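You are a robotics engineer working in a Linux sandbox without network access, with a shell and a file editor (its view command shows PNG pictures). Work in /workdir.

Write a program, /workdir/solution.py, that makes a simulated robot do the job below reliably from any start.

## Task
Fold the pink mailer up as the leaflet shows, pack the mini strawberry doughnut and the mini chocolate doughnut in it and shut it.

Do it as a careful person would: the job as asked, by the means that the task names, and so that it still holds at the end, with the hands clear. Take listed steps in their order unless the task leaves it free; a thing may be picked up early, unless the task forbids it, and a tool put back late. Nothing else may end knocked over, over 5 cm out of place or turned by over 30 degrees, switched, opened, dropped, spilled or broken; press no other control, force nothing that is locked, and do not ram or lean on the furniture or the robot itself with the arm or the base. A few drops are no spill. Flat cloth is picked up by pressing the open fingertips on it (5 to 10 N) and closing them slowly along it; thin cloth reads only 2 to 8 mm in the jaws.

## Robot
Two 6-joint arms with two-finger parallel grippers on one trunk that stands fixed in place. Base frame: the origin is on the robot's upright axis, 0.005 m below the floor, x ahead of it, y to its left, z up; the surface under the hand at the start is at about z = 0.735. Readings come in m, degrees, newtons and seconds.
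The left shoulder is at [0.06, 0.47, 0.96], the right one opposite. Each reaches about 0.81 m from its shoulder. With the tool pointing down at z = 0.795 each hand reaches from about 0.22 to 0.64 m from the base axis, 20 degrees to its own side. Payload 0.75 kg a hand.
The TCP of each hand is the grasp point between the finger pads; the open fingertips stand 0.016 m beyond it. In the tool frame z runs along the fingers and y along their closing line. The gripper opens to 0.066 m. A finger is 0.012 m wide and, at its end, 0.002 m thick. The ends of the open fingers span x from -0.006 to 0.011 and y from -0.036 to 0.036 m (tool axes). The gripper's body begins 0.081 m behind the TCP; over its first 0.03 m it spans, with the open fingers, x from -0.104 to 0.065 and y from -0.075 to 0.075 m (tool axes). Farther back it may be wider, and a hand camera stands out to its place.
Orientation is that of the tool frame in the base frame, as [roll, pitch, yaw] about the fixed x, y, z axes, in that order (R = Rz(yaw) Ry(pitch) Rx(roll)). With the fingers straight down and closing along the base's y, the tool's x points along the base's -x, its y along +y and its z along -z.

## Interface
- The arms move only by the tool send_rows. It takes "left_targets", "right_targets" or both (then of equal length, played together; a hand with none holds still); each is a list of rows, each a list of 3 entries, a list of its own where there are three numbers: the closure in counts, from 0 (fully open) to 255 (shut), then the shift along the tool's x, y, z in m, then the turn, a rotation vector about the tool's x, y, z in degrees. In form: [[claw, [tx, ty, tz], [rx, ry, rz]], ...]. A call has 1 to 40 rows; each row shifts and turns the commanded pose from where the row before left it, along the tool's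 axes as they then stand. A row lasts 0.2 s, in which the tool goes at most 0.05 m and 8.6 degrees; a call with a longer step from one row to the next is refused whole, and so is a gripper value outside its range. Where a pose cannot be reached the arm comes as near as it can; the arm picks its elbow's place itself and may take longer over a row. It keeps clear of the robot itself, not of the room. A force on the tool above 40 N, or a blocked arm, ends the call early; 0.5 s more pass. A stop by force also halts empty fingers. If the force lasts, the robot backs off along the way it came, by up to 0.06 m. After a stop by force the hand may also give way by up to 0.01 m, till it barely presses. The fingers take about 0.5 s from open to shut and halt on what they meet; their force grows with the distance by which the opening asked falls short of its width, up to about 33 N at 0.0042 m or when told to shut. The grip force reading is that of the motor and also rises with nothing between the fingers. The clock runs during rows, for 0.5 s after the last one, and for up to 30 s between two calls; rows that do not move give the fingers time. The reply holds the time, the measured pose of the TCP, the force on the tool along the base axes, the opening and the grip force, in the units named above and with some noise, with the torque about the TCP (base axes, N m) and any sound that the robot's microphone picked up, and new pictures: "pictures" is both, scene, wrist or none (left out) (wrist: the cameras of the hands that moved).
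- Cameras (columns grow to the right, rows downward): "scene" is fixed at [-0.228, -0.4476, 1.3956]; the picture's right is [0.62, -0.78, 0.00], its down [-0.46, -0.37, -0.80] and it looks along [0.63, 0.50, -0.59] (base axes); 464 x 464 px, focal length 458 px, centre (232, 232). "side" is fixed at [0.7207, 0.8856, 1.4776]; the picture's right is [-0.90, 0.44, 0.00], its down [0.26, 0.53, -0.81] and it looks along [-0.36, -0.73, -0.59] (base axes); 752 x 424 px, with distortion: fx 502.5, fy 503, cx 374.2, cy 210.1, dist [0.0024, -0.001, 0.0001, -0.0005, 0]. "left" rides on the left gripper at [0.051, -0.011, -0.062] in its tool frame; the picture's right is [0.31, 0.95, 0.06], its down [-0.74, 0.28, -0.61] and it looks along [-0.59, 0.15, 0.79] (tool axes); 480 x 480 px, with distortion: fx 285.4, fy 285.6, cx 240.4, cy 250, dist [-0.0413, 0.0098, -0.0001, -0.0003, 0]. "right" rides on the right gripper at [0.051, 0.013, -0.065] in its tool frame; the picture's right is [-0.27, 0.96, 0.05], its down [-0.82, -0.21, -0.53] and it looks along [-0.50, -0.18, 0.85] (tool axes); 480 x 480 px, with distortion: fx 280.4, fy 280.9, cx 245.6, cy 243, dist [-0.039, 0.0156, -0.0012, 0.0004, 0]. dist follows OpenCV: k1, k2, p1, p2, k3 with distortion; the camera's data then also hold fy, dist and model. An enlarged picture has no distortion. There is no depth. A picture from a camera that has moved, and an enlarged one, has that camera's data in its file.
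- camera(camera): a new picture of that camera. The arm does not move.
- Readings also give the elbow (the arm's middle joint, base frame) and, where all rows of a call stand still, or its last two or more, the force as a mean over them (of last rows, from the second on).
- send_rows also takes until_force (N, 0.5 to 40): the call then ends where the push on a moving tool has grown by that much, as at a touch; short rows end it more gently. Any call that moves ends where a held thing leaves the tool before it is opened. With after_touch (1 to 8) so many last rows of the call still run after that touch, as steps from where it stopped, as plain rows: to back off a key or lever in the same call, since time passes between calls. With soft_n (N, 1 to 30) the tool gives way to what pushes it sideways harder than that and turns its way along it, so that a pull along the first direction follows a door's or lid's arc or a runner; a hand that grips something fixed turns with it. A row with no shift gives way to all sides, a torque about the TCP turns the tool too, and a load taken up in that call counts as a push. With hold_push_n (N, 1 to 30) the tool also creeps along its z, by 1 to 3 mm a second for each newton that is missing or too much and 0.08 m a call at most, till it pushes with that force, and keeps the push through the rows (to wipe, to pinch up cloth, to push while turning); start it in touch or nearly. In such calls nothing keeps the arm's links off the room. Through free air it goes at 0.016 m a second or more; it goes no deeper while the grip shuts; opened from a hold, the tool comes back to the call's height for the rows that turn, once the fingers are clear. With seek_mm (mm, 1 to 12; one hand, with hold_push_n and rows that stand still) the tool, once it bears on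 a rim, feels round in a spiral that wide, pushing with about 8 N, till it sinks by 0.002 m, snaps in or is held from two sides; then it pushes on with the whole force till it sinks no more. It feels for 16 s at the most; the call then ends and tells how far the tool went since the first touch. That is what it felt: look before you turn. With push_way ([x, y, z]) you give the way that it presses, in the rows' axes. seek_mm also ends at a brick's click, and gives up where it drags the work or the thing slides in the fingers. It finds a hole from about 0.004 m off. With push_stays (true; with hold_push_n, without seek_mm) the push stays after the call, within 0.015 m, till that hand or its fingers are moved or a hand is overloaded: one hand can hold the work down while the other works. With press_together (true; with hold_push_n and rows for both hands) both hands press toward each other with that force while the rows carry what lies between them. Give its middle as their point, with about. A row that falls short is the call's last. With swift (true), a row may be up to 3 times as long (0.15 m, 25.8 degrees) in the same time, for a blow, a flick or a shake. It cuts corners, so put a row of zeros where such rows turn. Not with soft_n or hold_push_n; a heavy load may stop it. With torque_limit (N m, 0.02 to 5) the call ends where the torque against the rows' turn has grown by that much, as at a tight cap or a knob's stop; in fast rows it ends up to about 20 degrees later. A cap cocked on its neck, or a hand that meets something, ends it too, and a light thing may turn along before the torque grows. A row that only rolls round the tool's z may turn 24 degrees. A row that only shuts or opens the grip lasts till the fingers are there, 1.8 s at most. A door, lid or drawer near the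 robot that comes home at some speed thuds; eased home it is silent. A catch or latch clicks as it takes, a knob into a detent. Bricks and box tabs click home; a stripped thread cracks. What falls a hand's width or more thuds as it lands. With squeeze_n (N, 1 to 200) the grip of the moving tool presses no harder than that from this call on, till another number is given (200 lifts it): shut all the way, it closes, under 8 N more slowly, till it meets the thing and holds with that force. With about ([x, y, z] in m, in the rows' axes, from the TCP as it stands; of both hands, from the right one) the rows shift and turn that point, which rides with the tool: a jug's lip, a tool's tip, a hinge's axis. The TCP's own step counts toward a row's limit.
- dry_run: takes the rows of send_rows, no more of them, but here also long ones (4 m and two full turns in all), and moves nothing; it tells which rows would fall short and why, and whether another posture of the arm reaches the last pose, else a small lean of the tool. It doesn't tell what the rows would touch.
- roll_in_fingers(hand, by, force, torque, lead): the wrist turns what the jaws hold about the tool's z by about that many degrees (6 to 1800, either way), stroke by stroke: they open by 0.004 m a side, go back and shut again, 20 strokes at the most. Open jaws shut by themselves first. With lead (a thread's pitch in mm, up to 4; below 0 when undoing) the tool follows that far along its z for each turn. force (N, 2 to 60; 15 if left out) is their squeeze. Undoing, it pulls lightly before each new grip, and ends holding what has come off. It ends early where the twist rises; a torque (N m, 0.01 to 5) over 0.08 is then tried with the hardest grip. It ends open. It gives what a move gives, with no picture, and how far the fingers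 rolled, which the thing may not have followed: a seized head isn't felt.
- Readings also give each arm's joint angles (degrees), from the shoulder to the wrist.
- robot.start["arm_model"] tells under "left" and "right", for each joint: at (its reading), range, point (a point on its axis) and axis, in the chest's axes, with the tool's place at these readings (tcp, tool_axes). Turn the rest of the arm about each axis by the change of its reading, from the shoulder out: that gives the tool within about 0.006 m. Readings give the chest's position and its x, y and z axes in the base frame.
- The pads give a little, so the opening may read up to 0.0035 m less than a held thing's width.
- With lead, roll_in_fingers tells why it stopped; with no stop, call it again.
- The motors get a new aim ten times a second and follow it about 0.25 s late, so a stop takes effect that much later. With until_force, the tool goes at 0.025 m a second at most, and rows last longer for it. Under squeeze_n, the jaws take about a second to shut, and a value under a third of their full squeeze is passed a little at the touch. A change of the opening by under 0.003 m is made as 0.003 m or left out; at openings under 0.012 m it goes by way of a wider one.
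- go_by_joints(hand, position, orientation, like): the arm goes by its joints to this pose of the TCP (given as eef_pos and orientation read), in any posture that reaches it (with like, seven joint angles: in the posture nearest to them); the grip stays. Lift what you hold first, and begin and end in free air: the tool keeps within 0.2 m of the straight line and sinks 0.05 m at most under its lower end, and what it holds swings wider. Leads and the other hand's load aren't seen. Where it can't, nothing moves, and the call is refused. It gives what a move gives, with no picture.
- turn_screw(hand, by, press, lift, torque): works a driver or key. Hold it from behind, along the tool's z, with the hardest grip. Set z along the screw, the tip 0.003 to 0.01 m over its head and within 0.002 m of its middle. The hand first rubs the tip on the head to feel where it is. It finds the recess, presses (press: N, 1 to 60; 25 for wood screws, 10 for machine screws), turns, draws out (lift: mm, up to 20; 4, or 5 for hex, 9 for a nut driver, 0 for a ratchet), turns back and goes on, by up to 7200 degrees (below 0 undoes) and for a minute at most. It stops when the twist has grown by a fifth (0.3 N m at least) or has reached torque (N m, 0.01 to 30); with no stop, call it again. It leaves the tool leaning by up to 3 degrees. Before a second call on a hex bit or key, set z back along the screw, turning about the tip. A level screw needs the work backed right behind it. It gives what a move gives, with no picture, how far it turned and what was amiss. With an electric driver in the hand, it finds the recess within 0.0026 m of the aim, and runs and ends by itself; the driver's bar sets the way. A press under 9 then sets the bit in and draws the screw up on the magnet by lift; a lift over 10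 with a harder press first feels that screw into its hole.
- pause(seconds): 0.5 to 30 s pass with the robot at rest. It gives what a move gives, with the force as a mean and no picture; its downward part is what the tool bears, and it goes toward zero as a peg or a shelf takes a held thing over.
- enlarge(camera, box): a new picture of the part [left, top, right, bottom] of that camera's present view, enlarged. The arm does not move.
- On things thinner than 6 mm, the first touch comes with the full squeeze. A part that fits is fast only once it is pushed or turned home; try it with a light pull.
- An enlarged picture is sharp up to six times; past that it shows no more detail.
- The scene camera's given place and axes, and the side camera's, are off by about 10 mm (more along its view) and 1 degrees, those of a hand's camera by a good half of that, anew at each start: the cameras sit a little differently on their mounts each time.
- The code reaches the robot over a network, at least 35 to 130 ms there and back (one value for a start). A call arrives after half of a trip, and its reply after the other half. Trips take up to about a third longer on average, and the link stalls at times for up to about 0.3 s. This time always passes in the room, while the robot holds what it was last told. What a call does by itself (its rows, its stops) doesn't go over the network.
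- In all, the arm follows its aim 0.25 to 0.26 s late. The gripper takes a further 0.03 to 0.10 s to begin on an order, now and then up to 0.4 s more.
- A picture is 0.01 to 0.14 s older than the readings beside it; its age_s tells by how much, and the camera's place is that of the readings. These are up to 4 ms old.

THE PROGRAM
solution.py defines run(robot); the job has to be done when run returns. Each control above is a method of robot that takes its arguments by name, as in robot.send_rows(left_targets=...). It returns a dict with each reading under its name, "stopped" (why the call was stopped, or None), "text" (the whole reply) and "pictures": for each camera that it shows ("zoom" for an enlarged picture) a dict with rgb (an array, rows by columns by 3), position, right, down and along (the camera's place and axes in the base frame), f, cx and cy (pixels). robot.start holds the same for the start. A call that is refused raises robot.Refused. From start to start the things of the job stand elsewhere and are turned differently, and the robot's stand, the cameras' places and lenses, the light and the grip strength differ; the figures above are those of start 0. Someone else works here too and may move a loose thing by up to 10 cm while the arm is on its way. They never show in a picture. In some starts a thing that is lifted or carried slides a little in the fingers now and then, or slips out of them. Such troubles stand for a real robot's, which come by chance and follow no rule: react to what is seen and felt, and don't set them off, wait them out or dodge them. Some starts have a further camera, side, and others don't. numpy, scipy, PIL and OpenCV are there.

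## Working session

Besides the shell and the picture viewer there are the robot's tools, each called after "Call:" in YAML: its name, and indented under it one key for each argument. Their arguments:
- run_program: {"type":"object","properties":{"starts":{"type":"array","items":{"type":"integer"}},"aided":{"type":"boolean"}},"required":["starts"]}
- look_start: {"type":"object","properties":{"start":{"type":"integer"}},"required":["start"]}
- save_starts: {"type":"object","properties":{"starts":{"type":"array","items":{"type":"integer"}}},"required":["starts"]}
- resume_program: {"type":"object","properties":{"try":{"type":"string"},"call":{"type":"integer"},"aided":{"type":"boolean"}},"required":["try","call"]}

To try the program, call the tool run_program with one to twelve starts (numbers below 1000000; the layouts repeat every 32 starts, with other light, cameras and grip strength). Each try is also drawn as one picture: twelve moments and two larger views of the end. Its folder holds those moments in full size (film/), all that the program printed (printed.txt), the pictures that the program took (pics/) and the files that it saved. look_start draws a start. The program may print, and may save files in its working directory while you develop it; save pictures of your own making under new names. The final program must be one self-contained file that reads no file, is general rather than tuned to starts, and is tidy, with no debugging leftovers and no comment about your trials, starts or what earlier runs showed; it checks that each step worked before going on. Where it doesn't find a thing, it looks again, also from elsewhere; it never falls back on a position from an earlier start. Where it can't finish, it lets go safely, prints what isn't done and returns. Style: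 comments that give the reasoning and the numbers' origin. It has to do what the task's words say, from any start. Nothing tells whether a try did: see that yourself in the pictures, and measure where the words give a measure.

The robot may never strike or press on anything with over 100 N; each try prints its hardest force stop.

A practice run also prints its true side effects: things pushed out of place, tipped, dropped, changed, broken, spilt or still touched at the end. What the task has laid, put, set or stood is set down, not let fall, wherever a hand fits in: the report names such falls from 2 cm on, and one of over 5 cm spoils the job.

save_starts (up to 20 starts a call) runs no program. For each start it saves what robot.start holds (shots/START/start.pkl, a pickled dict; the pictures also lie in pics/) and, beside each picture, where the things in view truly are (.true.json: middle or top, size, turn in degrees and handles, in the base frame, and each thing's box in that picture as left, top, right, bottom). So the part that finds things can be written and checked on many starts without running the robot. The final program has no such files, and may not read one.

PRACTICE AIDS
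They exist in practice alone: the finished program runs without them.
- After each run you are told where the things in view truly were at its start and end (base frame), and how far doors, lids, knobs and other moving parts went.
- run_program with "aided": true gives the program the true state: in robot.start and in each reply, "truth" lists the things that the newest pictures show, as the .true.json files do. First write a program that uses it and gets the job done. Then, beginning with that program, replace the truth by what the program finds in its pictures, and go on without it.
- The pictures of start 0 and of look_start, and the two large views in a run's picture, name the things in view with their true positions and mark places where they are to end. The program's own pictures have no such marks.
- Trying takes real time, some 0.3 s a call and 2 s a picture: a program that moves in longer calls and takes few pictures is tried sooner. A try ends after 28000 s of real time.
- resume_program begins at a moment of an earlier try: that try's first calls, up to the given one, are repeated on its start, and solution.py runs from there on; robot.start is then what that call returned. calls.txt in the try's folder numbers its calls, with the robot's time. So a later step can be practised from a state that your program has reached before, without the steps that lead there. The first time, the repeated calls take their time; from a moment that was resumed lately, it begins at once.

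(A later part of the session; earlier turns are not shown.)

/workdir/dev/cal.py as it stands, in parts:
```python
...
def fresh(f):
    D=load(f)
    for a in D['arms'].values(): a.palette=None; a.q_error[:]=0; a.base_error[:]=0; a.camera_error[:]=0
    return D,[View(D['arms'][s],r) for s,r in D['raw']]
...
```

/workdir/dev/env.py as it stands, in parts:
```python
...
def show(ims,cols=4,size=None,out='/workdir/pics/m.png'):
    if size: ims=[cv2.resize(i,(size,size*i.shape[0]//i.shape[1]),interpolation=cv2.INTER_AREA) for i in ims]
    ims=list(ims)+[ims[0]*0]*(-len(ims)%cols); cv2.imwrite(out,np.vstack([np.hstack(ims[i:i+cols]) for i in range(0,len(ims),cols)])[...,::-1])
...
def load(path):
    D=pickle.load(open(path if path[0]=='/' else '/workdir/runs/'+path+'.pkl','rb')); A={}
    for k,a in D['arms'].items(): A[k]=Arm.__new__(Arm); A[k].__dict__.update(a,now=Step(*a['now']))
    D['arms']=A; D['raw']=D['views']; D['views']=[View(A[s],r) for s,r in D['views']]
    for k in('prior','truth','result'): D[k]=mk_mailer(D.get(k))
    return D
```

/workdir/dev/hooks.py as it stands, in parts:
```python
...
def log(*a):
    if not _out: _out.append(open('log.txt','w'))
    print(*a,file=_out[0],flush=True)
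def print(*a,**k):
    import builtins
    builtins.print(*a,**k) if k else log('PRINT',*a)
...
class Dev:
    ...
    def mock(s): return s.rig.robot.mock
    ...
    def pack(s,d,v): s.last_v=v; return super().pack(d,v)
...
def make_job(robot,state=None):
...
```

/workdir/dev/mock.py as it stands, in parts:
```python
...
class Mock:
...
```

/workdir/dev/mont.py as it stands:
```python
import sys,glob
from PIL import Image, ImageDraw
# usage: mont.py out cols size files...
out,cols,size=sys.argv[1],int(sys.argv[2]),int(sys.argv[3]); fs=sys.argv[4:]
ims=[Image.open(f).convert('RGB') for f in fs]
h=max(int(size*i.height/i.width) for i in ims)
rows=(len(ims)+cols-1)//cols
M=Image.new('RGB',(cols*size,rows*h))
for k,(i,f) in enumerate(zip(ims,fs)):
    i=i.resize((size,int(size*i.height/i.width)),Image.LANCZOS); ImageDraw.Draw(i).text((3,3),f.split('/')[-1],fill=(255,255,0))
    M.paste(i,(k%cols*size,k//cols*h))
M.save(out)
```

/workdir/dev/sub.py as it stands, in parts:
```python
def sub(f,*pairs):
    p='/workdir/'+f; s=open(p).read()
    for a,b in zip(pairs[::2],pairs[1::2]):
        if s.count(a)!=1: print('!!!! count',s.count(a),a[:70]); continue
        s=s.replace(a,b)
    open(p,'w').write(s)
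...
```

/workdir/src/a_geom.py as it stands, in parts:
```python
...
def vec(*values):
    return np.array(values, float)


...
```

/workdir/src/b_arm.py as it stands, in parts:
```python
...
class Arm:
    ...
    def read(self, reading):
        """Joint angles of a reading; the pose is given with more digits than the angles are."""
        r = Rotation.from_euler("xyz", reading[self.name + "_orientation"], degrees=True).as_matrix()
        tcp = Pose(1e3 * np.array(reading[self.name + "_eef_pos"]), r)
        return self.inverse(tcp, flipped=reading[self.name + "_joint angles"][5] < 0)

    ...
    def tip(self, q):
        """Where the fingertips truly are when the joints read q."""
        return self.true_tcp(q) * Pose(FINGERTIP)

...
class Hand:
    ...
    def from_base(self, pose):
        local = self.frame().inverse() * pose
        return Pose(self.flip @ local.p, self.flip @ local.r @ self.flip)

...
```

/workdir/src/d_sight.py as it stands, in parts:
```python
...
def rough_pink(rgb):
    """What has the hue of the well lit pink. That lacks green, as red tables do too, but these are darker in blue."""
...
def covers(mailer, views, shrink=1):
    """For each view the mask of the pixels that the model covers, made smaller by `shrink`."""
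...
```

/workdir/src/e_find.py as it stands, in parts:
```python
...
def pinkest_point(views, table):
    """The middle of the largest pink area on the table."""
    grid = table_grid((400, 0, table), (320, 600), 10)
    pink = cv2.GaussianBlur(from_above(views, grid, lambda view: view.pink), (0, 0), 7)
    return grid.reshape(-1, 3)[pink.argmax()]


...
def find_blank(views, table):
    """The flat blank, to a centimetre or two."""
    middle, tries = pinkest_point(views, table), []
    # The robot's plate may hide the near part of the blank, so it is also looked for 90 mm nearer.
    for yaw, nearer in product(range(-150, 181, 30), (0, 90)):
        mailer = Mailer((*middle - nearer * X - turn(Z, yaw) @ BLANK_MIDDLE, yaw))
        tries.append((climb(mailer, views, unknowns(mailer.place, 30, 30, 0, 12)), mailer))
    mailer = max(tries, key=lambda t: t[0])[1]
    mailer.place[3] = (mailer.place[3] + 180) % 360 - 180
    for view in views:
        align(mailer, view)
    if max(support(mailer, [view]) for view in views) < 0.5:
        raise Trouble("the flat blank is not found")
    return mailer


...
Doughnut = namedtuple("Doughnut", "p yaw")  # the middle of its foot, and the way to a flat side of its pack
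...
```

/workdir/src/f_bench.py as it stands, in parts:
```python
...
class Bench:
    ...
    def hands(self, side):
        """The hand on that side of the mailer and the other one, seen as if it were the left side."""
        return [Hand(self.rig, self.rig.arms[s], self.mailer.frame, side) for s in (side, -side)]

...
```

```bash
cd /workdir && cat src/d_sight.py
```

```text
# ---------------------------------------------------------------- seeing

DARK = 48  # the robot is darker than this in every channel
COLOUR_CELLS = (40, 40, 26)


def sample(image, pixels, outside=0.0):
    """The image's values at an array (1-D or 2-D) of pixel positions."""
    grid = np.asarray(pixels, np.float32)
    values = cv2.remap(image, grid.reshape(-1, grid.shape[-2], 2), None, cv2.INTER_LINEAR, borderValue=outside)
    return values.reshape(grid.shape[:-1] + image.shape[2:])


def rough_pink(rgb):
    """What has the hue of the well lit pink. That lacks green, as red tables do too, but these are darker in blue."""
    red, green, blue = rgb.transpose(2, 0, 1)
    tinted = (red * blue > 1.1 * green**2) & (red > 1.1 * green) & (red > 70)
    if not tinted.any():
        return np.zeros_like(red)
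    level, hue = np.percentile(blue[tinted], 95), np.log(rgb[..., ::2] / green[..., None])
    off = np.linalg.norm(hue - np.median(hue[tinted & (blue > 0.75 * level)], axis=0), axis=2)
    return (tinted & (off < 0.12) & (blue > 0.4 * level)).astype(np.float32)


def colour_bins(rgb):
    """Each pixel's cell in a table of colours by redness, blueness and brightness (all logarithmic)."""
    red, green, blue = np.log(rgb).transpose(2, 0, 1)
    cells = (25 * (red - green + 0.4), 25 * (blue - green + 1), 8 * (green - 2.5))
    return np.ravel_multi_index([cell.astype(int) for cell in cells], COLOUR_CELLS, mode="clip")


class View:
    """One picture of a hand camera."""

    def __init__(self, arm, reply):
        picture = reply["pictures"][arm.name]
        self.arm, self.q = arm, arm.read(reply)
        axes = np.column_stack([picture[k] for k in ("right", "down", "along")])
        self.mount = arm.tcp(self.q).inverse() * Pose(1e3 * np.array(picture["position"]), axes)
        self.nudge = np.zeros(6)  # lets the view be matched on its own while the arm's errors are unknown
        self.focal = vec(picture["f"], picture.get("fy", picture["f"]))
        self.centre = vec(picture["cx"], picture["cy"]) - 0.5
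        self.distortion = picture.get("dist", np.zeros(5))[:4]
        self.rgb = cv2.GaussianBlur(picture["rgb"].astype(np.float32), (0, 0), 0.8) + 4
        # Cut edges of the card are dark too, but thinner than any part of the robot.
        dark = cv2.morphologyEx((self.rgb.max(2) < DARK).astype(np.uint8), cv2.MORPH_OPEN, np.ones((5, 5)))
        self.open = 1 - cv2.dilate(dark | self.plate(), np.ones((5, 5))).astype(np.float32)
        self.colours = colour_bins(self.rgb)
        self.pink = rough_pink(self.rgb) if arm.palette is None else arm.palette[self.colours]

    def pose(self):
        return self.arm.true_tcp(self.q) * self.mount * small_motion(self.arm.camera_error + self.nudge)

    def plate(self):
        """The pixels that the robot's plate may hide, which is too light to be told by its colour."""
        camera, (rows, columns) = self.pose(), np.indices(self.rgb.shape[:2], np.float32)
        rays = np.dstack([(np.dstack([columns, rows]) - self.centre) / self.focal, np.ones_like(rows)]) @ camera.r.T
        run = rays[..., 0] / np.maximum(-rays[..., 2], 1e-3)
        ahead = np.minimum(*[run * max(camera.p[2] - z, 0) for z in (PLATE_LOW, PLATE_TOP)])
        return camera.p[0] + ahead < PLATE_FRONT + 12

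    def project(self, points):
        return self.pixels(self.pose().inverse()(points))

    def pixels(self, seen):
        """Pixel positions of points given in the camera's axes."""
        k1, k2, p1, p2 = self.distortion
        x, y = (np.clip(seen[..., i] / np.maximum(seen[..., 2], 1), -20, 20) for i in (0, 1))
        rr = np.minimum(x * x + y * y, 3)
        gain = 1 + k1 * rr + k2 * rr * rr + 2 * (p1 * y + p2 * x)
        return np.stack([x * gain + p2 * rr, y * gain + p1 * rr], -1) * self.focal + self.centre


def edge_samples():
    """Points every 4 mm along the panels' outlines: their panel, place and outward direction."""
    rows = []
    for k, panel in enumerate(PANELS.values()):
        corners = np.array(panel.outline, np.float32)
        sense = np.sign(cv2.contourArea(corners, oriented=True))
        for a, b in zip(corners, np.roll(corners, -1, 0)):
            count, (du, dv) = int(np.linalg.norm(b - a) / 4), sense * unit(b - a)
            rows += [(k, *(a + (b - a) * (i + 0.5) / count), 0, dv, -du, 0) for i in range(count)]
    rows = np.array(rows)
    return rows[:, 0].astype(int), rows[:, 1:4], rows[:, 4:]


def panel_chart():
    """For each square millimetre of the flat blank, the number of its panel."""
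    chart = np.full((600, 600), -1, np.int32)
    for k, panel in enumerate(PANELS.values()):
        cv2.fillPoly(chart, [np.rint(np.array(panel.outline) + 300).astype(np.int32)], k)
    return chart.T


EDGE_PANEL, EDGE_POINT, EDGE_OUT = edge_samples()
CHART = panel_chart()
Edges = namedtuple("Edges", "panel point pixel normal")


def panels_seen(mailer, view):
    """The panels' turns and shifts in the camera's axes, as arrays."""
    camera = view.pose().inverse()
    poses = mailer.panel_poses().values()
    return camera.r @ np.array([pose.r for pose in poses]), camera([pose.p for pose in poses])


def placed(turns, shifts, panel, point):
    return np.einsum("nij,nj->ni", turns[panel], point) + shifts[panel]


def first_hit(turns, eyes, faces, rays):
    """The number of the panel that each ray meets first, or -1."""
    local = rays @ turns
    depth = (faces - eyes[:, 2])[:, None] / (local[..., 2] + 1e-9)
    cell = np.clip(eyes[:, None, :2] + depth[..., None] * local[..., :2] + 300.5, 0, 599).astype(int)
    met = (CHART[cell[..., 0], cell[..., 1]] == np.arange(len(turns))[:, None]) & (depth > 0)
    return np.where(met.any(0), np.where(met, depth, np.inf).argmin(0), -1)


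def expected_edges(mailer, view, inner):
    """The mailer's outline as it should show in the view; with `inner`, also edges before other panels."""
    turns, shifts = panels_seen(mailer, view)
    eyes = -np.einsum("nji,nj->ni", turns, shifts)
    faces = CARD * (eyes[:, 2] > CARD / 2)
    point = EDGE_POINT + faces[EDGE_PANEL, None] * Z
    seen = placed(turns, shifts, EDGE_PANEL, point)
    pixel = view.pixels(seen)
    along, out = (view.pixels(placed(turns, shifts, EDGE_PANEL, point + step)) - pixel
                  for step in (np.cross(Z, EDGE_OUT), EDGE_OUT))
    normal = along[:, ::-1] * (1, -1) / (np.linalg.norm(along, axis=1)[:, None] + 1e-9)
    normal *= np.sign((normal * out).sum(1))[:, None]
    rays, aside = seen / np.maximum(seen[:, 2:], 1), np.pad(normal / view.focal, ((0, 0), (0, 1)))
    shows = first_hit(turns, eyes, faces, rays - 3 * aside) == EDGE_PANEL
    beyond = first_hit(turns, eyes, faces, rays + 4 * aside)
    flush = np.abs((turns[beyond, :, 2] * turns[EDGE_PANEL, :, 2]).sum(1)) > 0.9
    shows &= (beyond < 0) | (inner & ~flush)
    shows &= (seen[:, 2] > 40) & (sample(view.open, pixel) > 0.99)
    return Edges(EDGE_PANEL[shows], point[shows], pixel[shows], normal[shows])


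def find_edges(view, edges, reach):
    """How far (px) along its normal each edge is found from where it was expected, and its contrast (0: not found)."""
    if not len(edges.panel):
        return np.zeros((2, 0))
    step = 0.25 if reach < 6 else 1.0
    offsets = np.arange(-reach - 3, reach + 3.01, step)
    line = edges.pixel[:, None] + edges.normal[:, None] * offsets[:, None]
    if reach < 6:
        rgb = sample(view.rgb, line)
        slope = np.linalg.norm(gaussian_filter1d(rgb, 0.7 / step, axis=1, order=1), axis=2) / step
        strength = slope / (np.linalg.norm(rgb, axis=2).max(1)[:, None] + 1)
        by_card = sum(sample(view.pink, line + beside * edges.normal[:, None]) for beside in (-2.5, 2.5)) > 0.3
    else:
        strength = -gaussian_filter1d(sample(view.pink, line), 2, axis=1, order=1) / 3
        by_card = True
    peak = (strength >= np.roll(strength, 1, 1)) & (strength >= np.roll(strength, -1, 1)) & (strength > 0.03)
    merit = strength * (1 - 0.4 * np.abs(offsets) / reach) * (peak & by_card & (np.abs(offsets) <= reach))
    found, contrast = offsets[merit.argmax(1)], merit.max(1)
    for beside in (-3, 3):
        contrast *= sample(view.open, edges.pixel + edges.normal * (found + beside)[:, None]) > 0.99
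    return found, contrast


def match(mailer, view, reach):
    """The edges that are found, with the pixels at which they are."""
    edges = expected_edges(mailer, view, inner=reach < 6)
    found, contrast = find_edges(view, edges, reach)
    edges = edges._replace(pixel=edges.pixel + edges.normal * found[:, None])
    return Edges(*(column[contrast > 0] for column in edges))


def misfit(mailer, view, edges):
    seen = placed(*panels_seen(mailer, view), edges.panel, edges.point)
    return ((view.pixels(seen) - edges.pixel) * edges.normal).sum(1)


import os; CLEAR,BASE,PRIOR,ROCK,DEEP=eval(os.environ.get('P','.1,.35,6,1.5,.4'))
def support(mailer, views):
    """The share of the expected outline that is found where it should be."""
    contrast = np.concatenate([find_edges(view, expected_edges(mailer, view, False), 2)[1] for view in views])
    return (contrast > 0).sum() / (len(contrast) + 10)


def scan(mailer, views, name, expected):
    """Sets a crease to the angle at which the edges off its line show best, preferring the expected angle a little."""
    def evidence(angle):
        mailer.angles[name], total = angle, -abs(angle - expected) / PRIOR
        for view in views:
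            edges = expected_edges(mailer, view, True)
            off_line = np.abs((edges.point - (*panel.pivot, 0)) @ np.cross(panel.axis, Z)) > 1
            total += (np.minimum(find_edges(view, edges, 2)[1] / CLEAR, 1) - BASE) @ off_line
        return total

    panel = PANELS[name]
    mailer.angles[name] = max([mailer.angles[name], *np.arange(-6.0, 120, 3)], key=evidence)


class Unknown:
    """An entry of an array or a dict that a fit may change, and by about how much."""

    def __init__(self, holder, key, spread):
        self.holder, self.key, self.spread, self.expected = holder, key, spread, holder[key]

    def add(self, change):
        self.holder[self.key] += change * self.spread

    def stray(self):
        return (self.holder[self.key] - self.expected) / self.spread


def unknowns(array, *spreads):
    return [Unknown(array, i, spread) for i, spread in enumerate(spreads) if spread]


def adjust(mailer, matches, free, noise, rounds=3):
    """Robust Gauss-Newton steps that lay the model on the matched edges; `noise` is in pixels."""
    def errors():
        return np.concatenate([misfit(mailer, view, edges) for view, edges in matches.items()]) / noise

    for _ in range(rounds):
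        error, columns = errors(), []
        for unknown in free:
            unknown.add(1e-3)
            columns.append((errors() - error) / 1e-3)
            unknown.add(-1e-3)
        slopes, stray = np.array(columns), vec(*[unknown.stray() for unknown in free])
        change = np.zeros(len(free))
        for _ in range(8):
            # Neighbouring samples err alike, so each counts for a fifth.
            weighted = slopes * 0.2 / (1 + (error + change @ slopes)**2)
            change = -np.linalg.solve(weighted @ slopes.T + np.eye(len(free)), weighted @ error + stray)
        for unknown, amount in zip(free, change):
            unknown.add(amount)


def fit(mailer, views, free, reaches):
    """Matches and adjusts in turn, each time looking less far from the model's edges."""
    for reach in reaches:
        matches = {view: match(mailer, view, reach) for view in views}
        adjust(mailer, matches, free, reach / 5, rounds=1)
    return matches


def covers(mailer, views, shrink=1):
    """For each view the mask of the pixels that the model covers, made smaller by `shrink`."""
    poses = mailer.panel_poses()
    corners = [poses[name]([(u, v, CARD / 2) for u, v in panel.outline]) for name, panel in PANELS.items()]
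    ends, corners = np.cumsum([len(c) for c in corners])[:-1], np.vstack(corners)
    for view in views:
        mask = np.zeros(view.open[::shrink, ::shrink].shape, np.uint8)
        for polygon in np.split((16 / shrink * view.project(corners)).astype(np.int32), ends):
            cv2.fillPoly(mask, [polygon], 1, shift=4)
        yield view, mask


def overlap(mailer, views):
    """How many more pink pixels than others the model covers, at a quarter of the resolution."""
    return sum((mask * (2 * view.pink[::4, ::4] - 1) * view.open[::4, ::4]).sum()
               for view, mask in covers(mailer, views, 4))


def learn_palette(mailer, views):
    """Learns from one camera's views of the flat blank which colours are the mailer's."""
    card, room = np.zeros((2, np.prod(COLOUR_CELLS)))
    margin = np.ones((25, 25))
    for view, mask in covers(mailer, views):
        lit = view.rgb[cv2.erode(mask, margin) * view.open > 0][None]
        # Panels that stand up later get less light, and show a deeper pink.
        for shade in np.linspace(-1.3, 0.1, 12):
            for depth in (0, DEEP/2, DEEP):
                shaded = lit * np.exp(shade * vec(1 - depth, 1, 1))
                card += np.bincount(colour_bins(shaded).ravel(), minlength=card.size) * np.exp(3 * shade) / 6
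        room += np.bincount(view.colours[cv2.dilate(mask, margin) == 0], minlength=room.size)
    card, room = (gaussian_filter(counts.reshape(COLOUR_CELLS), (1, 1, 0.5)).ravel() for counts in (card, room))
    views[0].arm.palette = (card / (card + room + 1e-5 * card.sum() + 1e-9)).astype(np.float32)
    for view in views:
        view.pink = view.arm.palette[view.colours]


def climb(mailer, views, free):
    """Changes one unknown at a time, in ever smaller steps, as long as the overlap grows."""
    best = overlap(mailer, views)
    for step in (1, 0.5, 0.25, 0.12):
        before = -np.inf
        while best > before:
            before = best
            for unknown in free:
                for change in (step, -step):
                    unknown.add(change)
                    score = overlap(mailer, views)
                    if score > best + 2:
                        best = score
                        break
                    unknown.add(-change)
    return best
```

```bash
cd /workdir && cat dev/env.py dev/cal.py; P=runs/070_start53/pics; python3 dev/mont.py pics/m.png 4 300 $P/003_right.png $P/007_left.png $P/010_right.png $P/014_left.png $P/017_right.png $P/021_left.png $P/024_right.png $P/000_scene.png
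```

```text
import sys,glob,pickle,time,json
for f in sorted(glob.glob('/workdir/src/[a-y]_*.py')): exec(compile(open(f).read(),f,'exec'))
np.set_printoptions(suppress=True,linewidth=200,precision=2)
def draw(m,v,sc=1,inner=True):
    im=cv2.resize(np.clip(v.rgb*1.2,0,255).astype('u1'),None,fx=sc,fy=sc); e=expected_edges(m,v,inner); f=find_edges(v,e,2)[1]
    for p,k in zip(e.pixel,f): cv2.circle(im,tuple(((p+.5)*sc).astype(int).tolist()),1,(0,255,0) if k else (0,80,255),-1)
    return im
def show(ims,cols=4,size=None,out='/workdir/pics/m.png'):
    if size: ims=[cv2.resize(i,(size,size*i.shape[0]//i.shape[1]),interpolation=cv2.INTER_AREA) for i in ims]
    ims=list(ims)+[ims[0]*0]*(-len(ims)%cols); cv2.imwrite(out,np.vstack([np.hstack(ims[i:i+cols]) for i in range(0,len(ims),cols)])[...,::-1])
def load_cal(run,verbose=False):
    D=pickle.load(open(f'/workdir/runs/{run}/cal.pkl','rb')); A={1:Arm('left',D['start']),-1:Arm('right',D['start'])}
    V={k:[View(A[s],r) for s,r in D[k]] for k in('survey','cal','nut')}; T={t['name']:t for k in V for s,r in D[k] for t in r['truth']}
    m=find_blank(V['survey'],730); M={}; S=[]
    for v in V['survey']+V['cal']:
        mm=fit(m,[v],unknowns(v.nudge,15,15,15,4,4,4),(45,35,25,15,8,4,3)); s=support(m,[v]); S.append('%d/%.0f'%(len(mm[v].panel),100*s))
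        if s>.7: M.update(mm)
        v.nudge[:]=0
    calibrate(m,M)
    if verbose:
        print(run,m.place,T['pink mailer']['centre'],T['pink mailer']['foot_top_z'],*S); print(np.array([1.48*np.median(abs(misfit(m,v,e))) for v,e in M.items()]).round(1))
        for a in A.values(): print(np.degrees(a.q_error),a.base_error,a.camera_error)
    return m,V,T,A
def mk_mailer(d):
    if d is None: return None
    m=Mailer(d['place']); m.angles=dict(d['angles']); return m
def load(path):
    D=pickle.load(open(path if path[0]=='/' else '/workdir/runs/'+path+'.pkl','rb')); A={}
    for k,a in D['arms'].items(): A[k]=Arm.__new__(Arm); A[k].__dict__.update(a,now=Step(*a['now']))
    D['arms']=A; D['raw']=D['views']; D['views']=[View(A[s],r) for s,r in D['views']]
    for k in('prior','truth','result'): D[k]=mk_mailer(D.get(k))
    return D
exec(open('/workdir/dev/env.py').read())
# cal.py RUNS.. : redo find_blank + calibrate on the first cal dump of each start
import multiprocessing as mp
cv2.setNumThreads(1)
def fresh(f):
    D=load(f)
    for a in D['arms'].values(): a.palette=None; a.q_error[:]=0; a.base_error[:]=0; a.camera_error[:]=0
    return D,[View(D['arms'][s],r) for s,r in D['raw']]
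def one(d):
    D,V=fresh(sorted(glob.glob(d+'/cal_*'))[0]); n=6 if '067' in d else 8; out=d.split('/')[-1]
    try:
        m=find_blank(V[:n],TABLE_GUESS); out+=' sup%.2f'%max(support(m,[v]) for v in V[:n])
        if len(V)>n:
            calibrate(m,V); S=np.array([support(m,[v]) for v in V]); side=np.array([v.arm.side for v in V])
            out+=' good %d/%d %d/%d med %.2f d%s'%(*[k for s in(1,-1) for k in((S[side==s]>.7).sum(),(side==s).sum())],np.median(S),(m.place-D['result'].place).round(1))
    except Trouble as e: out+=' '+str(e)
    return out
if __name__=='__main__':
    for o in mp.Pool(2).imap(one,[d for a in sys.argv[1:] for d in sorted(glob.glob('/workdir/runs/'+(a if '_' in a else a+'_*')))]): print(o,flush=True)
```

View /workdir/pics/m.png

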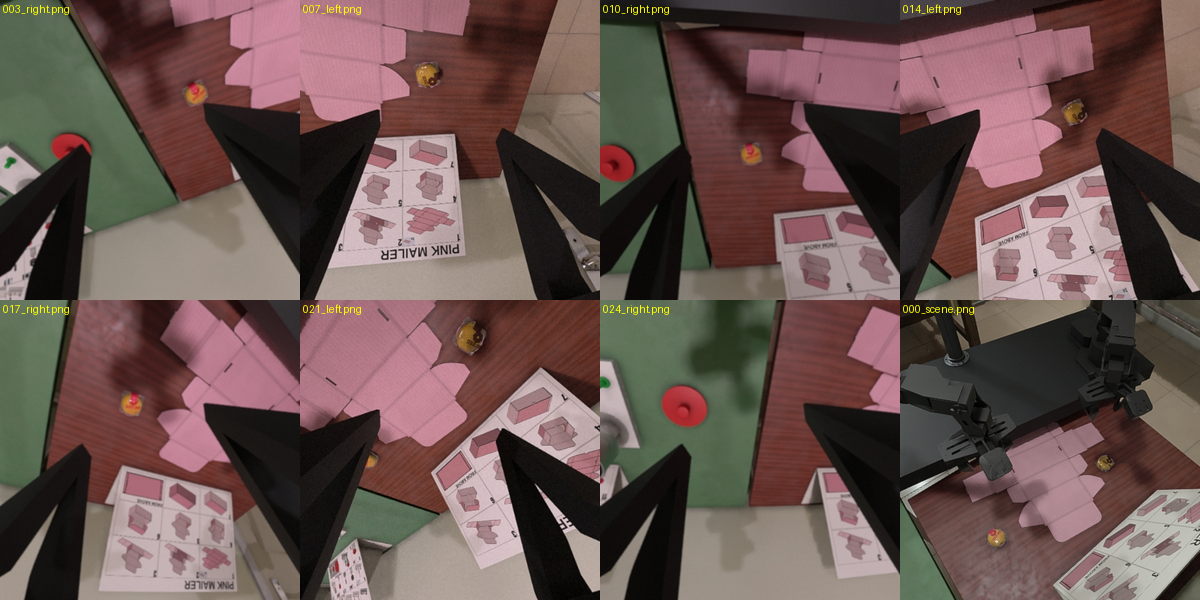

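```bash
cd /workdir && cat > /tmp/a.py <<'E'
exec(open('/workdir/dev/cal.py').read().split("if __name__")[0])
D,V=fresh('/workdir/runs/070_start53/cal_0024.pkl')
show([np.dstack([v.pink*255,v.pink*255,v.open*120]).astype('u1') for v in V],4,200)
E
python3 /tmp/a.py
```

```text
(no output)
```

View /workdir/pics/m.png

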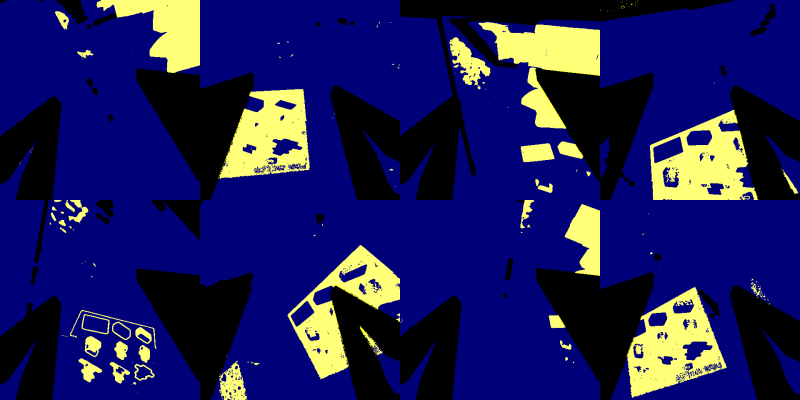

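```bash
cd /workdir && cat > /tmp/a.py <<'E'
exec(open('/workdir/dev/env.py').read())
import multiprocessing as mp
cv2.setNumThreads(1)
def one(d):
    fs=sorted(glob.glob(d+'/cal_*'))
    if not fs: return ''
    D=load(fs[0]); m=D['result']; out=d.split('/')[-1].replace('_start','/')
    if m is None or any(a.palette is None for a in D['arms'].values()): return out+' -'
    for s in(1,-1):
        V=[v for v in D['views'] if v.arm.side==s][:4]; C=[];R=[]
        for v,mask in covers(m,V):
            C.append(v.rgb[cv2.erode(mask,np.ones((15,15)))*v.open>0]); R.append(v.rgb[(cv2.dilate(mask,np.ones((15,15)))==0)&(cv2.dilate(mask,np.ones((60,60)))>0)&(v.open>0)])
        C=np.vstack(C);R=np.vstack(R); A=np.vstack([v.rgb.reshape(-1,3) for v in V]); W=A[A[:,1]>np.percentile(A[:,1],97)]
        for P in(C,R,W):
            h=np.log(P[:,::2]/P[:,1:2]); out+=' |%3d %3d %3d'%(*(100*np.median(h,0)),np.median(P[:,2]))
        out+='  '
    return out
if __name__=='__main__':
    for o in mp.Pool(2).imap(one,sorted(glob.glob('/workdir/runs/06[78]_*')+glob.glob('/workdir/runs/070_*'))): print(o)
    D=load('070_start53/cal_0024')
    for i,pts in((1,[(80,100),(330,200),(235,300)]),(4,[(350,130),(170,220),(175,440)])):
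        print([((100*np.log(D['views'][i].rgb[y,x,::2]/D['views'][i].rgb[y,x,1])).round(),D['views'][i].rgb[y,x,2].round()) for x,y in pts])
E
OMP_NUM_THREADS=1 python3 /tmp/a.py
```

```text
067/0 | 25   1 154 | 37 -24  70 | -2 -11 188   | 26  10 175 | 37 -15  82 |  0  -2 218  
067/10 | 31   1 112 | 27 -31  48 |  4  -7 152   | 22   0 112 | 16 -41  45 | -8  -5 173  
067/14 | 22  -9 144 | 20 -17  85 |  0 -15 180   | 26  -4 130 | 21 -38  60 |  2  -6 199  
067/16 | 27  -2 136 | 23 -22  55 | -1 -11 197   | 14   5 142 | 12 -11  61 | -9  -2 180  
067/2 | 29   1 136 | 12 -43  55 | -1  -7 189   | 34  -3 120 | 20 -57  47 |  3 -12 180  
067/22 | 30  -1 114 | 19 -28  58 |  2  -9 177   | 27  -3 115 | 20 -39  51 |  0  -9 175  
067/26 | 34   6 137 | 31 -44  39 |  8  -1 174   | 22  -5 124 | 19 -53  37 |  0  -9 156  
067/28 | 35 -13 104 | 49 -37  44 |  9 -18 142   | 27  -4 110 | 42 -27  44 |  0  -8 153  
067/29 | 23  -5 107 | 27 -40  47 | -1  -9 162   | 32  -4 117 | 39 -45  45 |  6  -9 174  
067/3 | 22  -4 120 | 21 -49  40 | -2 -11 168   | 21   3 123 | 22 -45  40 | -5  -6 170  
067/5 | 31  -2 135 | 47 -21  67 |  7 -13 191   | 27  -3 134 | 39 -23  67 |  2 -12 190  
067/9 | 33  -3 128 | 32 -39  47 |  5 -11 169   | 30  -9 105 | 30 -55  33 |  0 -15 152  
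068/1 | 29   7 126 | 28 -29  60 |  3  -2 167   | 26  -1 118 | 29 -36  53 |  0 -10 183  
068/11 | 31   7 148 | 25 -23  64 |  5  -1 195   | 33   5 128 | 32 -37  43 |  6  -2 161  
068/14 | 25 -11 107 | 13 -36  62 |  0 -16 165   | 27  -4 123 | 21 -56  46 |  2  -6 195  
068/18 -
068/2 | 29   1 128 | 11 -39  59 | -1  -7 184   | 34  -3 120 | 19 -49  50 |  3 -12 177  
068/20 | 34   8 141 | 30  -4  69 |  5  -1 194   | 27  -3 139 | 26 -16  65 |  0 -13 175  
068/22 | 29  -1 117 | 18 -28  58 |  2  -9 178   | 27  -3 113 | 20 -36  53 |  0 -10 172  
068/29 | 23  -5 112 | 24 -34  51 | -1  -9 157   | 32  -4 114 | 39 -45  44 |  6  -9 173  
068/31 | 26  -7 107 | 16 -75  36 |  1 -10 146   | 32 -10 110 | 24 -83  38 |  6 -14 173  
068/4 | 24  10 140 | 12 -29  51 | -1   0 174   | 33   0 151 | 22 -47  48 |  5  -8 185  
068/5 | 31  -2 135 | 47 -20  66 |  7 -13 199   | 27  -4 128 | 39 -23  65 |  2 -12 191  
068/7 | 28   8 137 | 26 -41  43 |  2   0 188   | 20   5 117 | 17 -47  37 | -5  -1 172  
070/33 | 25  -6 139 | 25 -44  58 |  0 -10 199   | 19  -5 127 | 20 -41  53 | -4 -10 193  
070/38 | 27  -7 146 | 29 -21  59 |  1 -16 195   | 36   4  93 | 38 -14  39 |  5  -3 156  
070/40 | 23  -1 131 | 21 -29  48 | -3 -12 189   | 31  -8 106 | 27 -36  44 |  3 -15 198  
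070/45 | 31   3 125 | 22 -23  52 |  7  -3 174   | 36   8 133 | 25 -24  53 |  7   0 193  
070/49 | 32  -2 134 | 45 -36  45 |  3  -7 194   | 26  -3 157 | 37 -28  56 |  1  -7 197  
070/50 | 33   6 132 | 24 -17  67 |  6  -3 168   | 31   4 131 | 29 -29  56 |  3  -6 175  
070/51 | 23  -8 124 | 11 -65  39 | -1 -15 189   | 32  -4 113 | 20 -71  31 |  4 -14 162  
070/53 -
070/55 | 25  -6  92 | 20 -41  35 | -1 -11 128   | 37 -12 102 | 37 -59  31 | 11 -16 148  
070/56 | 28   7 124 | 32  -9  57 |  3  -2 180   | 26  -5 107 | 30 -23  49 |  2 -13 167  
070/59 | 21   1 133 |  9 -20  67 | -4  -7 184   | 33 -11 106 | 22 -40  53 |  3 -21 174  
070/62 | 26  -2 141 | 17 -28  75 |  0 -12 180   | 24   2 137 | 20 -33  60 |  0  -6 198  
[(array([35.,  9.], dtype=float32), np.float32(156.0)), (array([ 59., -18.], dtype=float32), np.float32(49.0)), (array([11.,  2.], dtype=float32), np.float32(189.0))]
[(array([40., 13.], dtype=float32), np.float32(146.0)), (array([59., -8.], dtype=float32), np.float32(60.0)), (array([10.,  1.], dtype=float32), np.float32(164.0))]
```

```bash
cd /workdir && cat dev/sub.py && cat > /tmp/e.py <<'E'
exec(open('/workdir/dev/sub.py').read())
import re
p='/workdir/src/d_sight.py'; s=open(p).read()
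a=s.index('def rough_pink'); b=s.index('def colour_bins')
s=s[:a]+s[b:]
s=s.replace('''COLOUR_CELLS = (40, 40, 26)
''','''# Colours are sorted into cells by the logarithms of red over green, of blue over green, and of green.
COLOUR_CELLS, FIRST_CELL, CELL_SIZE = (40, 40, 26), vec(-0.4, -1, 2.5), vec(0.04, 0.04, 0.125)
''')
a=s.index('def colour_bins'); b=s.index('class View')
s=s[:a]+'''def shades(rgb):
    red, green, blue = np.moveaxis(np.log(rgb), -1, 0)
    return np.stack([red - green, blue - green, green], -1)


def colour_bins(rgb):
    cells = ((shades(rgb) - FIRST_CELL) / CELL_SIZE).astype(int)
    return np.ravel_multi_index(np.moveaxis(cells, -1, 0), COLOUR_CELLS, mode="clip")


'''+s[b:]
s=s.replace('''        self.pink = rough_pink(self.rgb) if arm.palette is None else arm.palette[self.colours]
''','''        self.pink = None if arm.palette is None else arm.palette[self.colours]
''')
s=s.replace('''def learn_palette(mailer, views):''','''def set_palette(views, palette):
    views[0].arm.palette = palette.astype(np.float32)
    for view in views:
        view.pink = view.arm.palette[view.colours]


def guess_palette(views):
    """A first idea of the mailer's colours in one camera's pictures, whatever their colour cast.

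    The brightest of the near greys is the leaflet's paper. The card is a good half as bright
    in green, and has 30 % more red and 9 % more blue to it.
    """
    def near(colours, wanted, hue, darker):
        return (np.linalg.norm((colours - wanted)[:, :2], axis=1) < hue) & (colours[:, 2] > wanted[2] - darker)

    def typical(colours, guess):
        return np.median(np.vstack([colours, guess]), axis=0)

    colours, grey = shades(np.vstack([view.rgb[view.open > 0] for view in views])), vec(0.02, -0.09, 5)
    greys = colours[near(colours, grey, 0.22, 1.2)]
    card = typical(greys[np.argsort(greys[:, 2])[-len(colours) // 25:]], grey) + (0.26, 0.085, -0.42)
    for hue in (0.1, 0.06):
        card = typical(colours[near(colours, card, hue, 0.3)], card)
    cells = FIRST_CELL + CELL_SIZE * (np.argwhere(np.ones(COLOUR_CELLS)) + 0.5)
    set_palette(views, near(cells, card, 0.12, 0.8))


def learn_palette(mailer, views):''')
s=s.replace('''    views[0].arm.palette = (card / (card + room + 1e-5 * card.sum() + 1e-9)).astype(np.float32)
    for view in views:
        view.pink = view.arm.palette[view.colours]
''','''    set_palette(views, card / (card + room + 1e-5 * card.sum() + 1e-9))
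''')
open(p,'w').write(s)
p='/workdir/src/e_find.py'; s=open(p).read()
s=s.replace('''    middle, tries = pinkest_point(views, table), []
''','''    for arm in dict.fromkeys(view.arm for view in views):
        guess_palette([view for view in views if view.arm is arm])
    middle, tries = pinkest_point(views, table), []
''')
open(p,'w').write(s)
E
cp -r src keep/src070; python3 /tmp/e.py; sed -i "s/(m.place-D\['result'\].place).round(1)/(m.place-(D['result'] or m).place).round(1)/" dev/cal.py; time OMP_NUM_THREADS=1 python3 dev/cal.py 070 068 067
```

```text
def sub(f,*pairs):
    p='/workdir/'+f; s=open(p).read()
    for a,b in zip(pairs[::2],pairs[1::2]):
        if s.count(a)!=1: print('!!!! count',s.count(a),a[:70]); continue
        s=s.replace(a,b)
    open(p,'w').write(s)
def cut(f,a,b,new):
    p='/workdir/'+f; s=open(p).read(); i=s.index(a); k=s.index(b,i+1) if b else len(s); open(p,'w').write(s[:i]+new+s[k:])multiprocessing.pool.RemoteTraceback: 
"""
Traceback (most recent call last):
  File "/workdir/dev/cal.py", line 14, in one
    calibrate(m,V); S=np.array([support(m,[v]) for v in V]); side=np.array([v.arm.side for v in V])
    ~~~~~~~~~^^^^^
  File "/workdir/src/e_find.py", line 58, in calibrate
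    align(mailer, view)
    ~~~~~^^^^^^^^^^^^^^
  File "/workdir/src/e_find.py", line 47, in align
    return fit(mailer, [view], unknowns(view.nudge, 15, 15, 15, 4, 4, 4), reaches)
  File "/workdir/src/d_sight.py", line 234, in fit
    matches = {view: match(mailer, view, reach) for view in views}
                     ~~~~~^^^^^^^^^^^^^^^^^^^^^
  File "/workdir/src/d_sight.py", line 162, in match
    found, contrast = find_edges(view, edges, reach)
                      ~~~~~~~~~~^^^^^^^^^^^^^^^^^^^^
  File "/workdir/src/d_sight.py", line 149, in find_edges
    strength = -gaussian_filter1d(sample(view.pink, line), 2, axis=1, order=1) / 3
                                  ~~~~~~^^^^^^^^^^^^^^^^^
  File "/workdir/src/d_sight.py", line 13, in sample
    values = cv2.remap(image, grid.reshape(-1, grid.shape[-2], 2), None, cv2.INTER_LINEAR, borderValue=outside)
cv2.error: OpenCV(4.12.0) /io/opencv/modules/imgproc/src/imgwarp.cpp:694: error: (-215:Assertion failed) !ssize.empty() in function 'remapBilinear'

"""

The above exception was the direct cause of the following exception:

Traceback (most recent call last):
  File "/workdir/dev/cal.py", line 19, in <module>
    for o in mp.Pool(2).imap(one,[d for a in sys.argv[1:] for d in sorted(glob.glob('/workdir/runs/'+(a if '_' in a else a+'_*')))]): print(o,flush=True)
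             ~~~~~~~~~~~~~~~^^^^^^^^^^^^^^^^^^^^^^^^^^^^^^^^^^^^^^^^^^^^^^^^^^^^^^^^^^^^^^^^^^^^^^^^^^^^^^^^^^^^^^^^^^^^^^^^^^^^^^^^
cv2.error: OpenCV(4.12.0) /io/opencv/modules/imgproc/src/imgwarp.cpp:694: error: (-215:Assertion failed) !ssize.empty() in function 'remapBilinear'


real	0m6.137s
user	0m10.502s
sys	0m1.079s
```

```bash
cd /workdir && dev/lg 070 49 | cut -c1-170 | awk '/^cal|^nut|^place|under|SAVED out/ || f; /SAVED box/{f=1}' | head -50; sed -n 590,600p runs/070_start49/calls.txt | cut -c1-200
```

```text
cal [318.4 110.1 733.2 7.5] leaflet (array([629., 140., 733]), 4.0)
nut [466 332] [461 321 72]
nut [526 -164] [524 -176 102]
place [360 30] side 1 table -456.0 flat 310.0
cal [316.8 36.5 732.7 1.7] leaflet (array([633., 137., 733]), 4.0)
nut [466 332] [462 321 72]
nut [526 -164] [525 -176 102]
nut [462 321] [462 321 72]
under [1 -3]
nut [500 320] [502 320 72]
SAVED out 280
nut [525 -176] [525 -177 102]
under [-1 0]
 picked#595 e[1 -2 1] w50.8
 >>#598 row 21 (right hand): the force on the tool passed its limit at 40 N (the readings are from after the stop)
PRINT a move was cut short: row 21 (right hand): the force on the tool passed its limit at 40 N (the readings are from after the stop)
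 >>#600 row 6 (right hand): LEFT
achieve#609 0.76 (377.6 94.8 -1.4) back=89 lid=2 flap=1 Lfe=99 Lbe=80 Lo=90 Lt=77 Li=102 Rfe=93 Ro=91 Rt=74 Ri=69
inside true
nut [374 -40] [369 -42 78]
nut [502 328] [502 320 72]
nut [369 -42] [369 -42 81]
under [1 -1]
 picked#665 e[3 2 0] w50.7
nut [430 -180] [431 -179 78]
nut [502 320] [502 320 72]
under [1 -2]
 picked#692 e[1 -3 1] w50.5
 in#696 e[-1 -1 1] w50.5
pack#703 0.85 (373.5 96.9 -1.7) Lo=88 Lt=74 Ro=88 Rt=72
inside [-1 35] true
nut [431 -179] [431 -179 78]
under [0 1]
 picked#719 e[1 -2 1] w50.4
PRINT the right hand cannot reach [368 47 821] (joints [66 72 12 -19 98 -116])
achieve#729 0.85 (374.3 96.0 -1.5) lid=1 Lfe=92 Lo=90 Lt=36 Li=135 Ro=90 Rt=80 Ri=66
inside [-2 37] true
nut [358 -52] [355 -56 90]
nut [355 -56] [355 -56 93]
under [1 0]
 picked#777 e[3 -2 1] w54.1
PRINT the right hand cannot reach [369 46 821] (joints [66 72 12 -19 98 -116])
achieve#790 0.85 (374.4 95.8 -1.5) Lt=33 Li=123 Rfe=97 Rt=87 Ri=57
inside [-2 37] true
nut [354 -48] [356 -56 96]
nut [356 -56] [356 -56 99]
under [0 0]
 picked#838 e[0 -3 1] w55.0
PRINT the right hand cannot reach [369 46 821] (joints [66 72 12 -19 98 -116])
achieve#850 0.87 (374.8 96.8 -1.9) Lbe=79 Lt=24 Li=146 Rt=78 Ri=69
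590 1160.3 s camera
591 1165.7 s send_rows
592 1166.5 s go_by_joints
593 1166.6 s camera
594 1169.6 s send_rows
595 1173.6 s send_rows
596 1175.0 s send_rows
597 1180.4 s send_rows
598 1185.2 s send_rows
599 1186.0 s go_by_joints
600 1188.1 s send_rows
```

```bash
cd /workdir && sed -i 's/        if len(V)>n:/        V=V[:n]+[View(D["arms"][s],r) for s,r in D["raw"][n:]]\n        if len(V)>n:/' dev/cal.py; (OMP_NUM_THREADS=1 python3 dev/cal.py 070 068 067 > /tmp/cal.txt 2>&1 &); dev/lg 070 49 | cut -c1-170 | awk '/SAVED rolls/{f=1} f; /SAVED box/{exit}'; ls runs/070_start49/film; ls runs/070_start49/pics | grep png | awk -F_ '$1>=575 && $1<=625' | tr '\n' ' '
```

```text
SAVED rolls 530
hold_front#536 0.86 (364.3 29.0 -0.0) front=91
 squared#543 e[-3 -0 -3] w0.0 e[1 -2 2] w2.4
 squared#544 e[-7 -3 -3] w0.0 e[7 -6 2] w2.5
 squared#545 e[0 -1 3] w0.0 e[6 -6 2] w2.4
 squared#546 e[-0 -1 2] w0.0 e[5 -6 2] w2.4
square_up#561 0.78 (365.8 27.8 1.2) back=91 flap=3 Lo=86 Ro=82
seat_tabs#566 0.83 (367.3 26.9 -0.1) 
 seated#570 e[0 -1 -1] w45.4 e[3 -1 -1] w45.4
seat_tabs#584 0.82 (370.8 29.1 2.5) front=90 Lw=0 Lo=89 Lt=86 Li=89 Ro=88 Rt=88 Ri=90
SAVED box 584
00_0s.png
01_50s.png
02_103s.png
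03_191s.png
04_300s.png
05_465s.png
06_683s.png
07_855s.png
08_1056s.png
09_1372s.png
10_1694s.png
11_2035s.png
585_left.png 586_right.png 592_left.png 617_left.png 618_right.png 623_right.png 
```

```bash
cd /workdir && cat dev/mock.py; cat > /tmp/a.py <<'E'
exec(open('/workdir/dev/mock.py').read())
E
ls runs/070_start49/*.pkl | sed 's/.*\///' | tr '\n' ' '
```

```text
exec(open('/workdir/dev/env.py').read()); exec(compile(open('/workdir/dev/hooks.py').read(),'hooks','exec')); _out.append(sys.stdout)
class Mock:
    Refused=RuntimeError
    def __init__(s,start=12,check=True): s.start=pickle.load(open(f'/workdir/shots/{start}/start.pkl','rb')); s.check=check; s.rows=0
    def send_rows(s,**kw):
        for k in('left_targets','right_targets'):
            for r in kw.get(k,[]):
                s.rows+=1
                if np.linalg.norm(r[1])>.05 or np.linalg.norm(r[2])>8.6: raise RuntimeError('long row %s'%r)
        return s.start
    def go_by_joints(s,**kw): return s.start
def where(e): return '<'.join('%s:%d'%(f.name,f.lineno) for f in traceback.extract_tb(e.__traceback__)[:0:-1] if 'g_job' in f.filename or 'f_bench' in f.filename or 'h_' in f.filename)+' '+str(e)
def mock_job(place,start=12,check=True):
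    j=make_job(Mock(start,check)); j.mailer=Mailer(place)
    for a in j.rig.arms.values(): j.watch(a)
    return j
def steps(j,s):
    A=j.mailer.angles; F=j.mailer.frame
    return [lambda:j.fold_wall('front',s,137),lambda:j.fold_wall('back',s,137),lambda:A.update(back=68),
      *[lambda w=w,k=k:j.fold_ear(w,k,156) for k in(s,-s) for w in('back','front')],lambda:j.roll_side(-s),lambda:j.roll_side(s),lambda:(j.let_go(),j.square_up(s,10),j.seat_tabs(s)),
      lambda:j.pack(Doughnut(F()((120,280,0)),20),38),lambda:j.pack(Doughnut(F()((120,-280,0)),40),-28),lambda:j.fold_wing(s,163),lambda:j.fold_wing(-s,163),lambda:(j.fold_flap(s),j.shut_lid(s))]
def try_steps(j,S):
    bad=[]
    for f in S:
        try: f()
        except (Trouble,RuntimeError) as e:
            bad.append(where(e)); j.at_work.clear(); r=j.rig.robot.send_rows; j.rig.robot.send_rows=lambda **k:j.rig.robot.start; o=_out[0]; _out[0]=open('/dev/null','w')
            for a in j.rig.arms.values(): j.watch(a)
            j.rig.robot.send_rows=r; _out[0]=o
    return bad
Hand.measured=Hand.pose; Hand.width=lambda s:max(s.arm.now.width,50 if sys._getframe(1).f_code.co_name!='travel' else 0)
box.pkl cal_0090.pkl cal_0235.pkl ears.pkl found.pkl inside_0614.pkl inside_0708.pkl inside_0734.pkl inside_0795.pkl inside_0855.pkl inside_0917.pkl inside_0979.pkl inside_1039.pkl nut_0096.pkl nut_0104.pkl nut_0241.pkl nut_0249.pkl nut_0257.pkl nut_0276.pkl nut_0590.pkl nut_0644.pkl nut_0652.pkl nut_0660.pkl nut_0679.pkl nut_0687.pkl nut_0714.pkl nut_0764.pkl nut_0772.pkl nut_0825.pkl nut_0833.pkl nut_0885.pkl nut_0893.pkl nut_0947.pkl nut_0955.pkl nut_1009.pkl nut_1017.pkl nut_1069.pkl out.pkl rolls.pkl see_0108.pkl see_0110.pkl see_0133.pkl see_0280.pkl see_0285.pkl see_0296.pkl see_0326.pkl see_0331.pkl see_0342.pkl see_0368.pkl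 see_0386.pkl see_0392.pkl see_0408.pkl see_0424.pkl see_0431.pkl see_0437.pkl see_0453.pkl see_0469.pkl see_0496.pkl see_0502.pkl see_0530.pkl see_0536.pkl see_0561.pkl see_0566.pkl see_0584.pkl see_0609.pkl see_0703.pkl see_0729.pkl see_0790.pkl see_0850.pkl see_0912.pkl see_0974.pkl see_1034.pkl under_0260.pkl under_0593.pkl under_0663.pkl under_0690.pkl under_0717.pkl under_0775.pkl under_0836.pkl under_0896.pkl under_0958.pkl under_1020.pkl walls.pkl 
```

```bash
cd /workdir && cat > /tmp/a.py <<'E'
exec(open('/workdir/dev/mock.py').read())
j=make_job(Mock(12,False),'070_start49/box'); print(j.doughnuts)
D=load('070_start49/nut_0590'); d=Doughnut(*D['found']); j.doughnuts=[x for x in j.doughnuts if np.linalg.norm(x.p-d.p)>40]
play=j.rig.play
def p(paths,**k):
    import sys
    f=sys._getframe(2).f_code.co_name
    if f in('pack','carry'):
        for a,P in paths.items():
            print(f,len(P))
            h=j.hands(a.side)[0]
            for i,s in enumerate(P):
                T=h.from_base(a.tip(s.q)); print(i+1,T.p.round(),np.degrees(s.q).round())
    return play(paths,**k)
j.rig.play=p
j.pack(d,-37)
E
python3 /tmp/a.py | sed 's/\. / /g; s/  */ /g'; P=runs/070_start49/pics; python3 dev/mont.py pics/m.png 3 400 $P/585_left.png $P/586_right.png $P/618_right.png
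```

```text
PRINT [Doughnut(p=array([ 525 , -176 , 732.7]), yaw=102.0), Doughnut(p=array([502 , 320 , 732.7]), yaw=72.0)]
PRINT carry 3
PRINT 1 [145 213 9.] [ 35 45 81 -11 41 -153.]
PRINT 2 [145 213 13.] [ 35 45 81 -11 41 -153.]
PRINT 3 [145 213 18.] [ 35 44 81 -11 42 -153.]
PRINT carry 23
PRINT 1 [137 212 18.] [ 37 44 83 -13 42 -146.]
PRINT 2 [128 212 18.] [ 38 43 84 -15 42 -138.]
PRINT 3 [120 212 18.] [ 39 42 85 -16 43 -131.]
PRINT 4 [114 218 18.] [ 38 41 89 -16 40 -135.]
PRINT 5 [107 223 18.] [ 38 39 92 -15 38 -140.]
PRINT 6 [101 229 18.] [ 37 38 95 -14 36 -145.]
PRINT 7 [ 94 235 18.] [ 36 36 98 -13 33 -150.]
PRINT 8 [ 82 235 18.] [ 37 35 101 -14 32 -148.]
PRINT 9 [ 69 234 18.] [ 38 34 103 -15 31 -146.]
PRINT 10 [ 57 234 18.] [ 40 32 106 -16 30 -144.]
PRINT 11 [ 44 233 18.] [ 41 31 108 -17 29 -142.]
PRINT 12 [ 32 233 18.] [ 42 30 111 -18 28 -139.]
PRINT 13 [ 19 232 18.] [ 43 29 113 -19 27 -137.]
PRINT 14 [ 20 220 18.] [ 44 30 111 -19 28 -136.]
PRINT 15 [ 20 207 18.] [ 46 31 109 -19 30 -135.]
PRINT 16 [ 8 207 18.] [ 47 30 111 -20 29 -133.]
PRINT 17 [ -5 206 18.] [ 48 29 113 -21 28 -130.]
PRINT 18 [ -4 194 18.] [ 50 30 111 -21 29 -129.]
PRINT 19 [ -4 181 18.] [ 51 31 108 -20 31 -129.]
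PRINT 20 [ -3 169 18.] [ 52 32 106 -20 32 -128.]
PRINT 21 [ -3 156 18.] [ 53 34 103 -20 34 -128.]
PRINT 22 [ -9 156 18.] [ 54 33 103 -21 35 -121.]
PRINT 23 [-15 155 18.] [ 55 34 103 -22 36 -114.]
PRINT pack 21
PRINT 1 [-15 151 32.] [ 56 32 102 -21 39 -115.]
PRINT 2 [-15 147 46.] [ 56 31 101 -20 41 -116.]
PRINT 3 [-15 143 60.] [ 56 29 100 -20 43 -117.]
PRINT 4 [-15 139 74.] [ 57 28 99 -19 46 -117.]
PRINT 5 [-15 135 88.] [ 57 27 97 -18 48 -118.]
PRINT 6 [-15 123 88.] [ 58 29 95 -18 49 -118.]
PRINT 7 [-15 112 88.] [ 59 30 92 -18 51 -117.]
PRINT 8 [-15 100 88.] [ 59 32 89 -18 52 -117.]
PRINT 9 [-12 87 88.] [ 60 35 84 -18 57 -116.]
PRINT 10 [-9 75 88.] [ 61 38 77 -19 62 -115.]
PRINT 11 [-7 62 88.] [ 62 42 71 -19 67 -115.]
PRINT 12 [-4 50 88.] [ 63 46 63 -20 72 -115.]
PRINT 13 [-1 37 88.] [ 64 51 54 -20 78 -115.]
PRINT 14 [-1 37 88.] [ 64 51 54 -20 78 -115.]
PRINT 15 [-1 37 73.] [ 64 52 55 -20 77 -115.]
PRINT 16 [-1 37 58.] [ 64 53 55 -21 75 -114.]
PRINT 17 [-1 37 43.] [ 64 55 56 -21 73 -114.]
PRINT 18 [-1 37 28.] [ 64 56 56 -21 72 -113.]
PRINT 19 [-1 37 20.] [ 64 57 56 -21 71 -113.]
PRINT 20 [-1 37 14.] [ 64 57 56 -21 70 -113.]
PRINT 21 [-1 37 10.] [ 64 58 56 -21 70 -112.]
```

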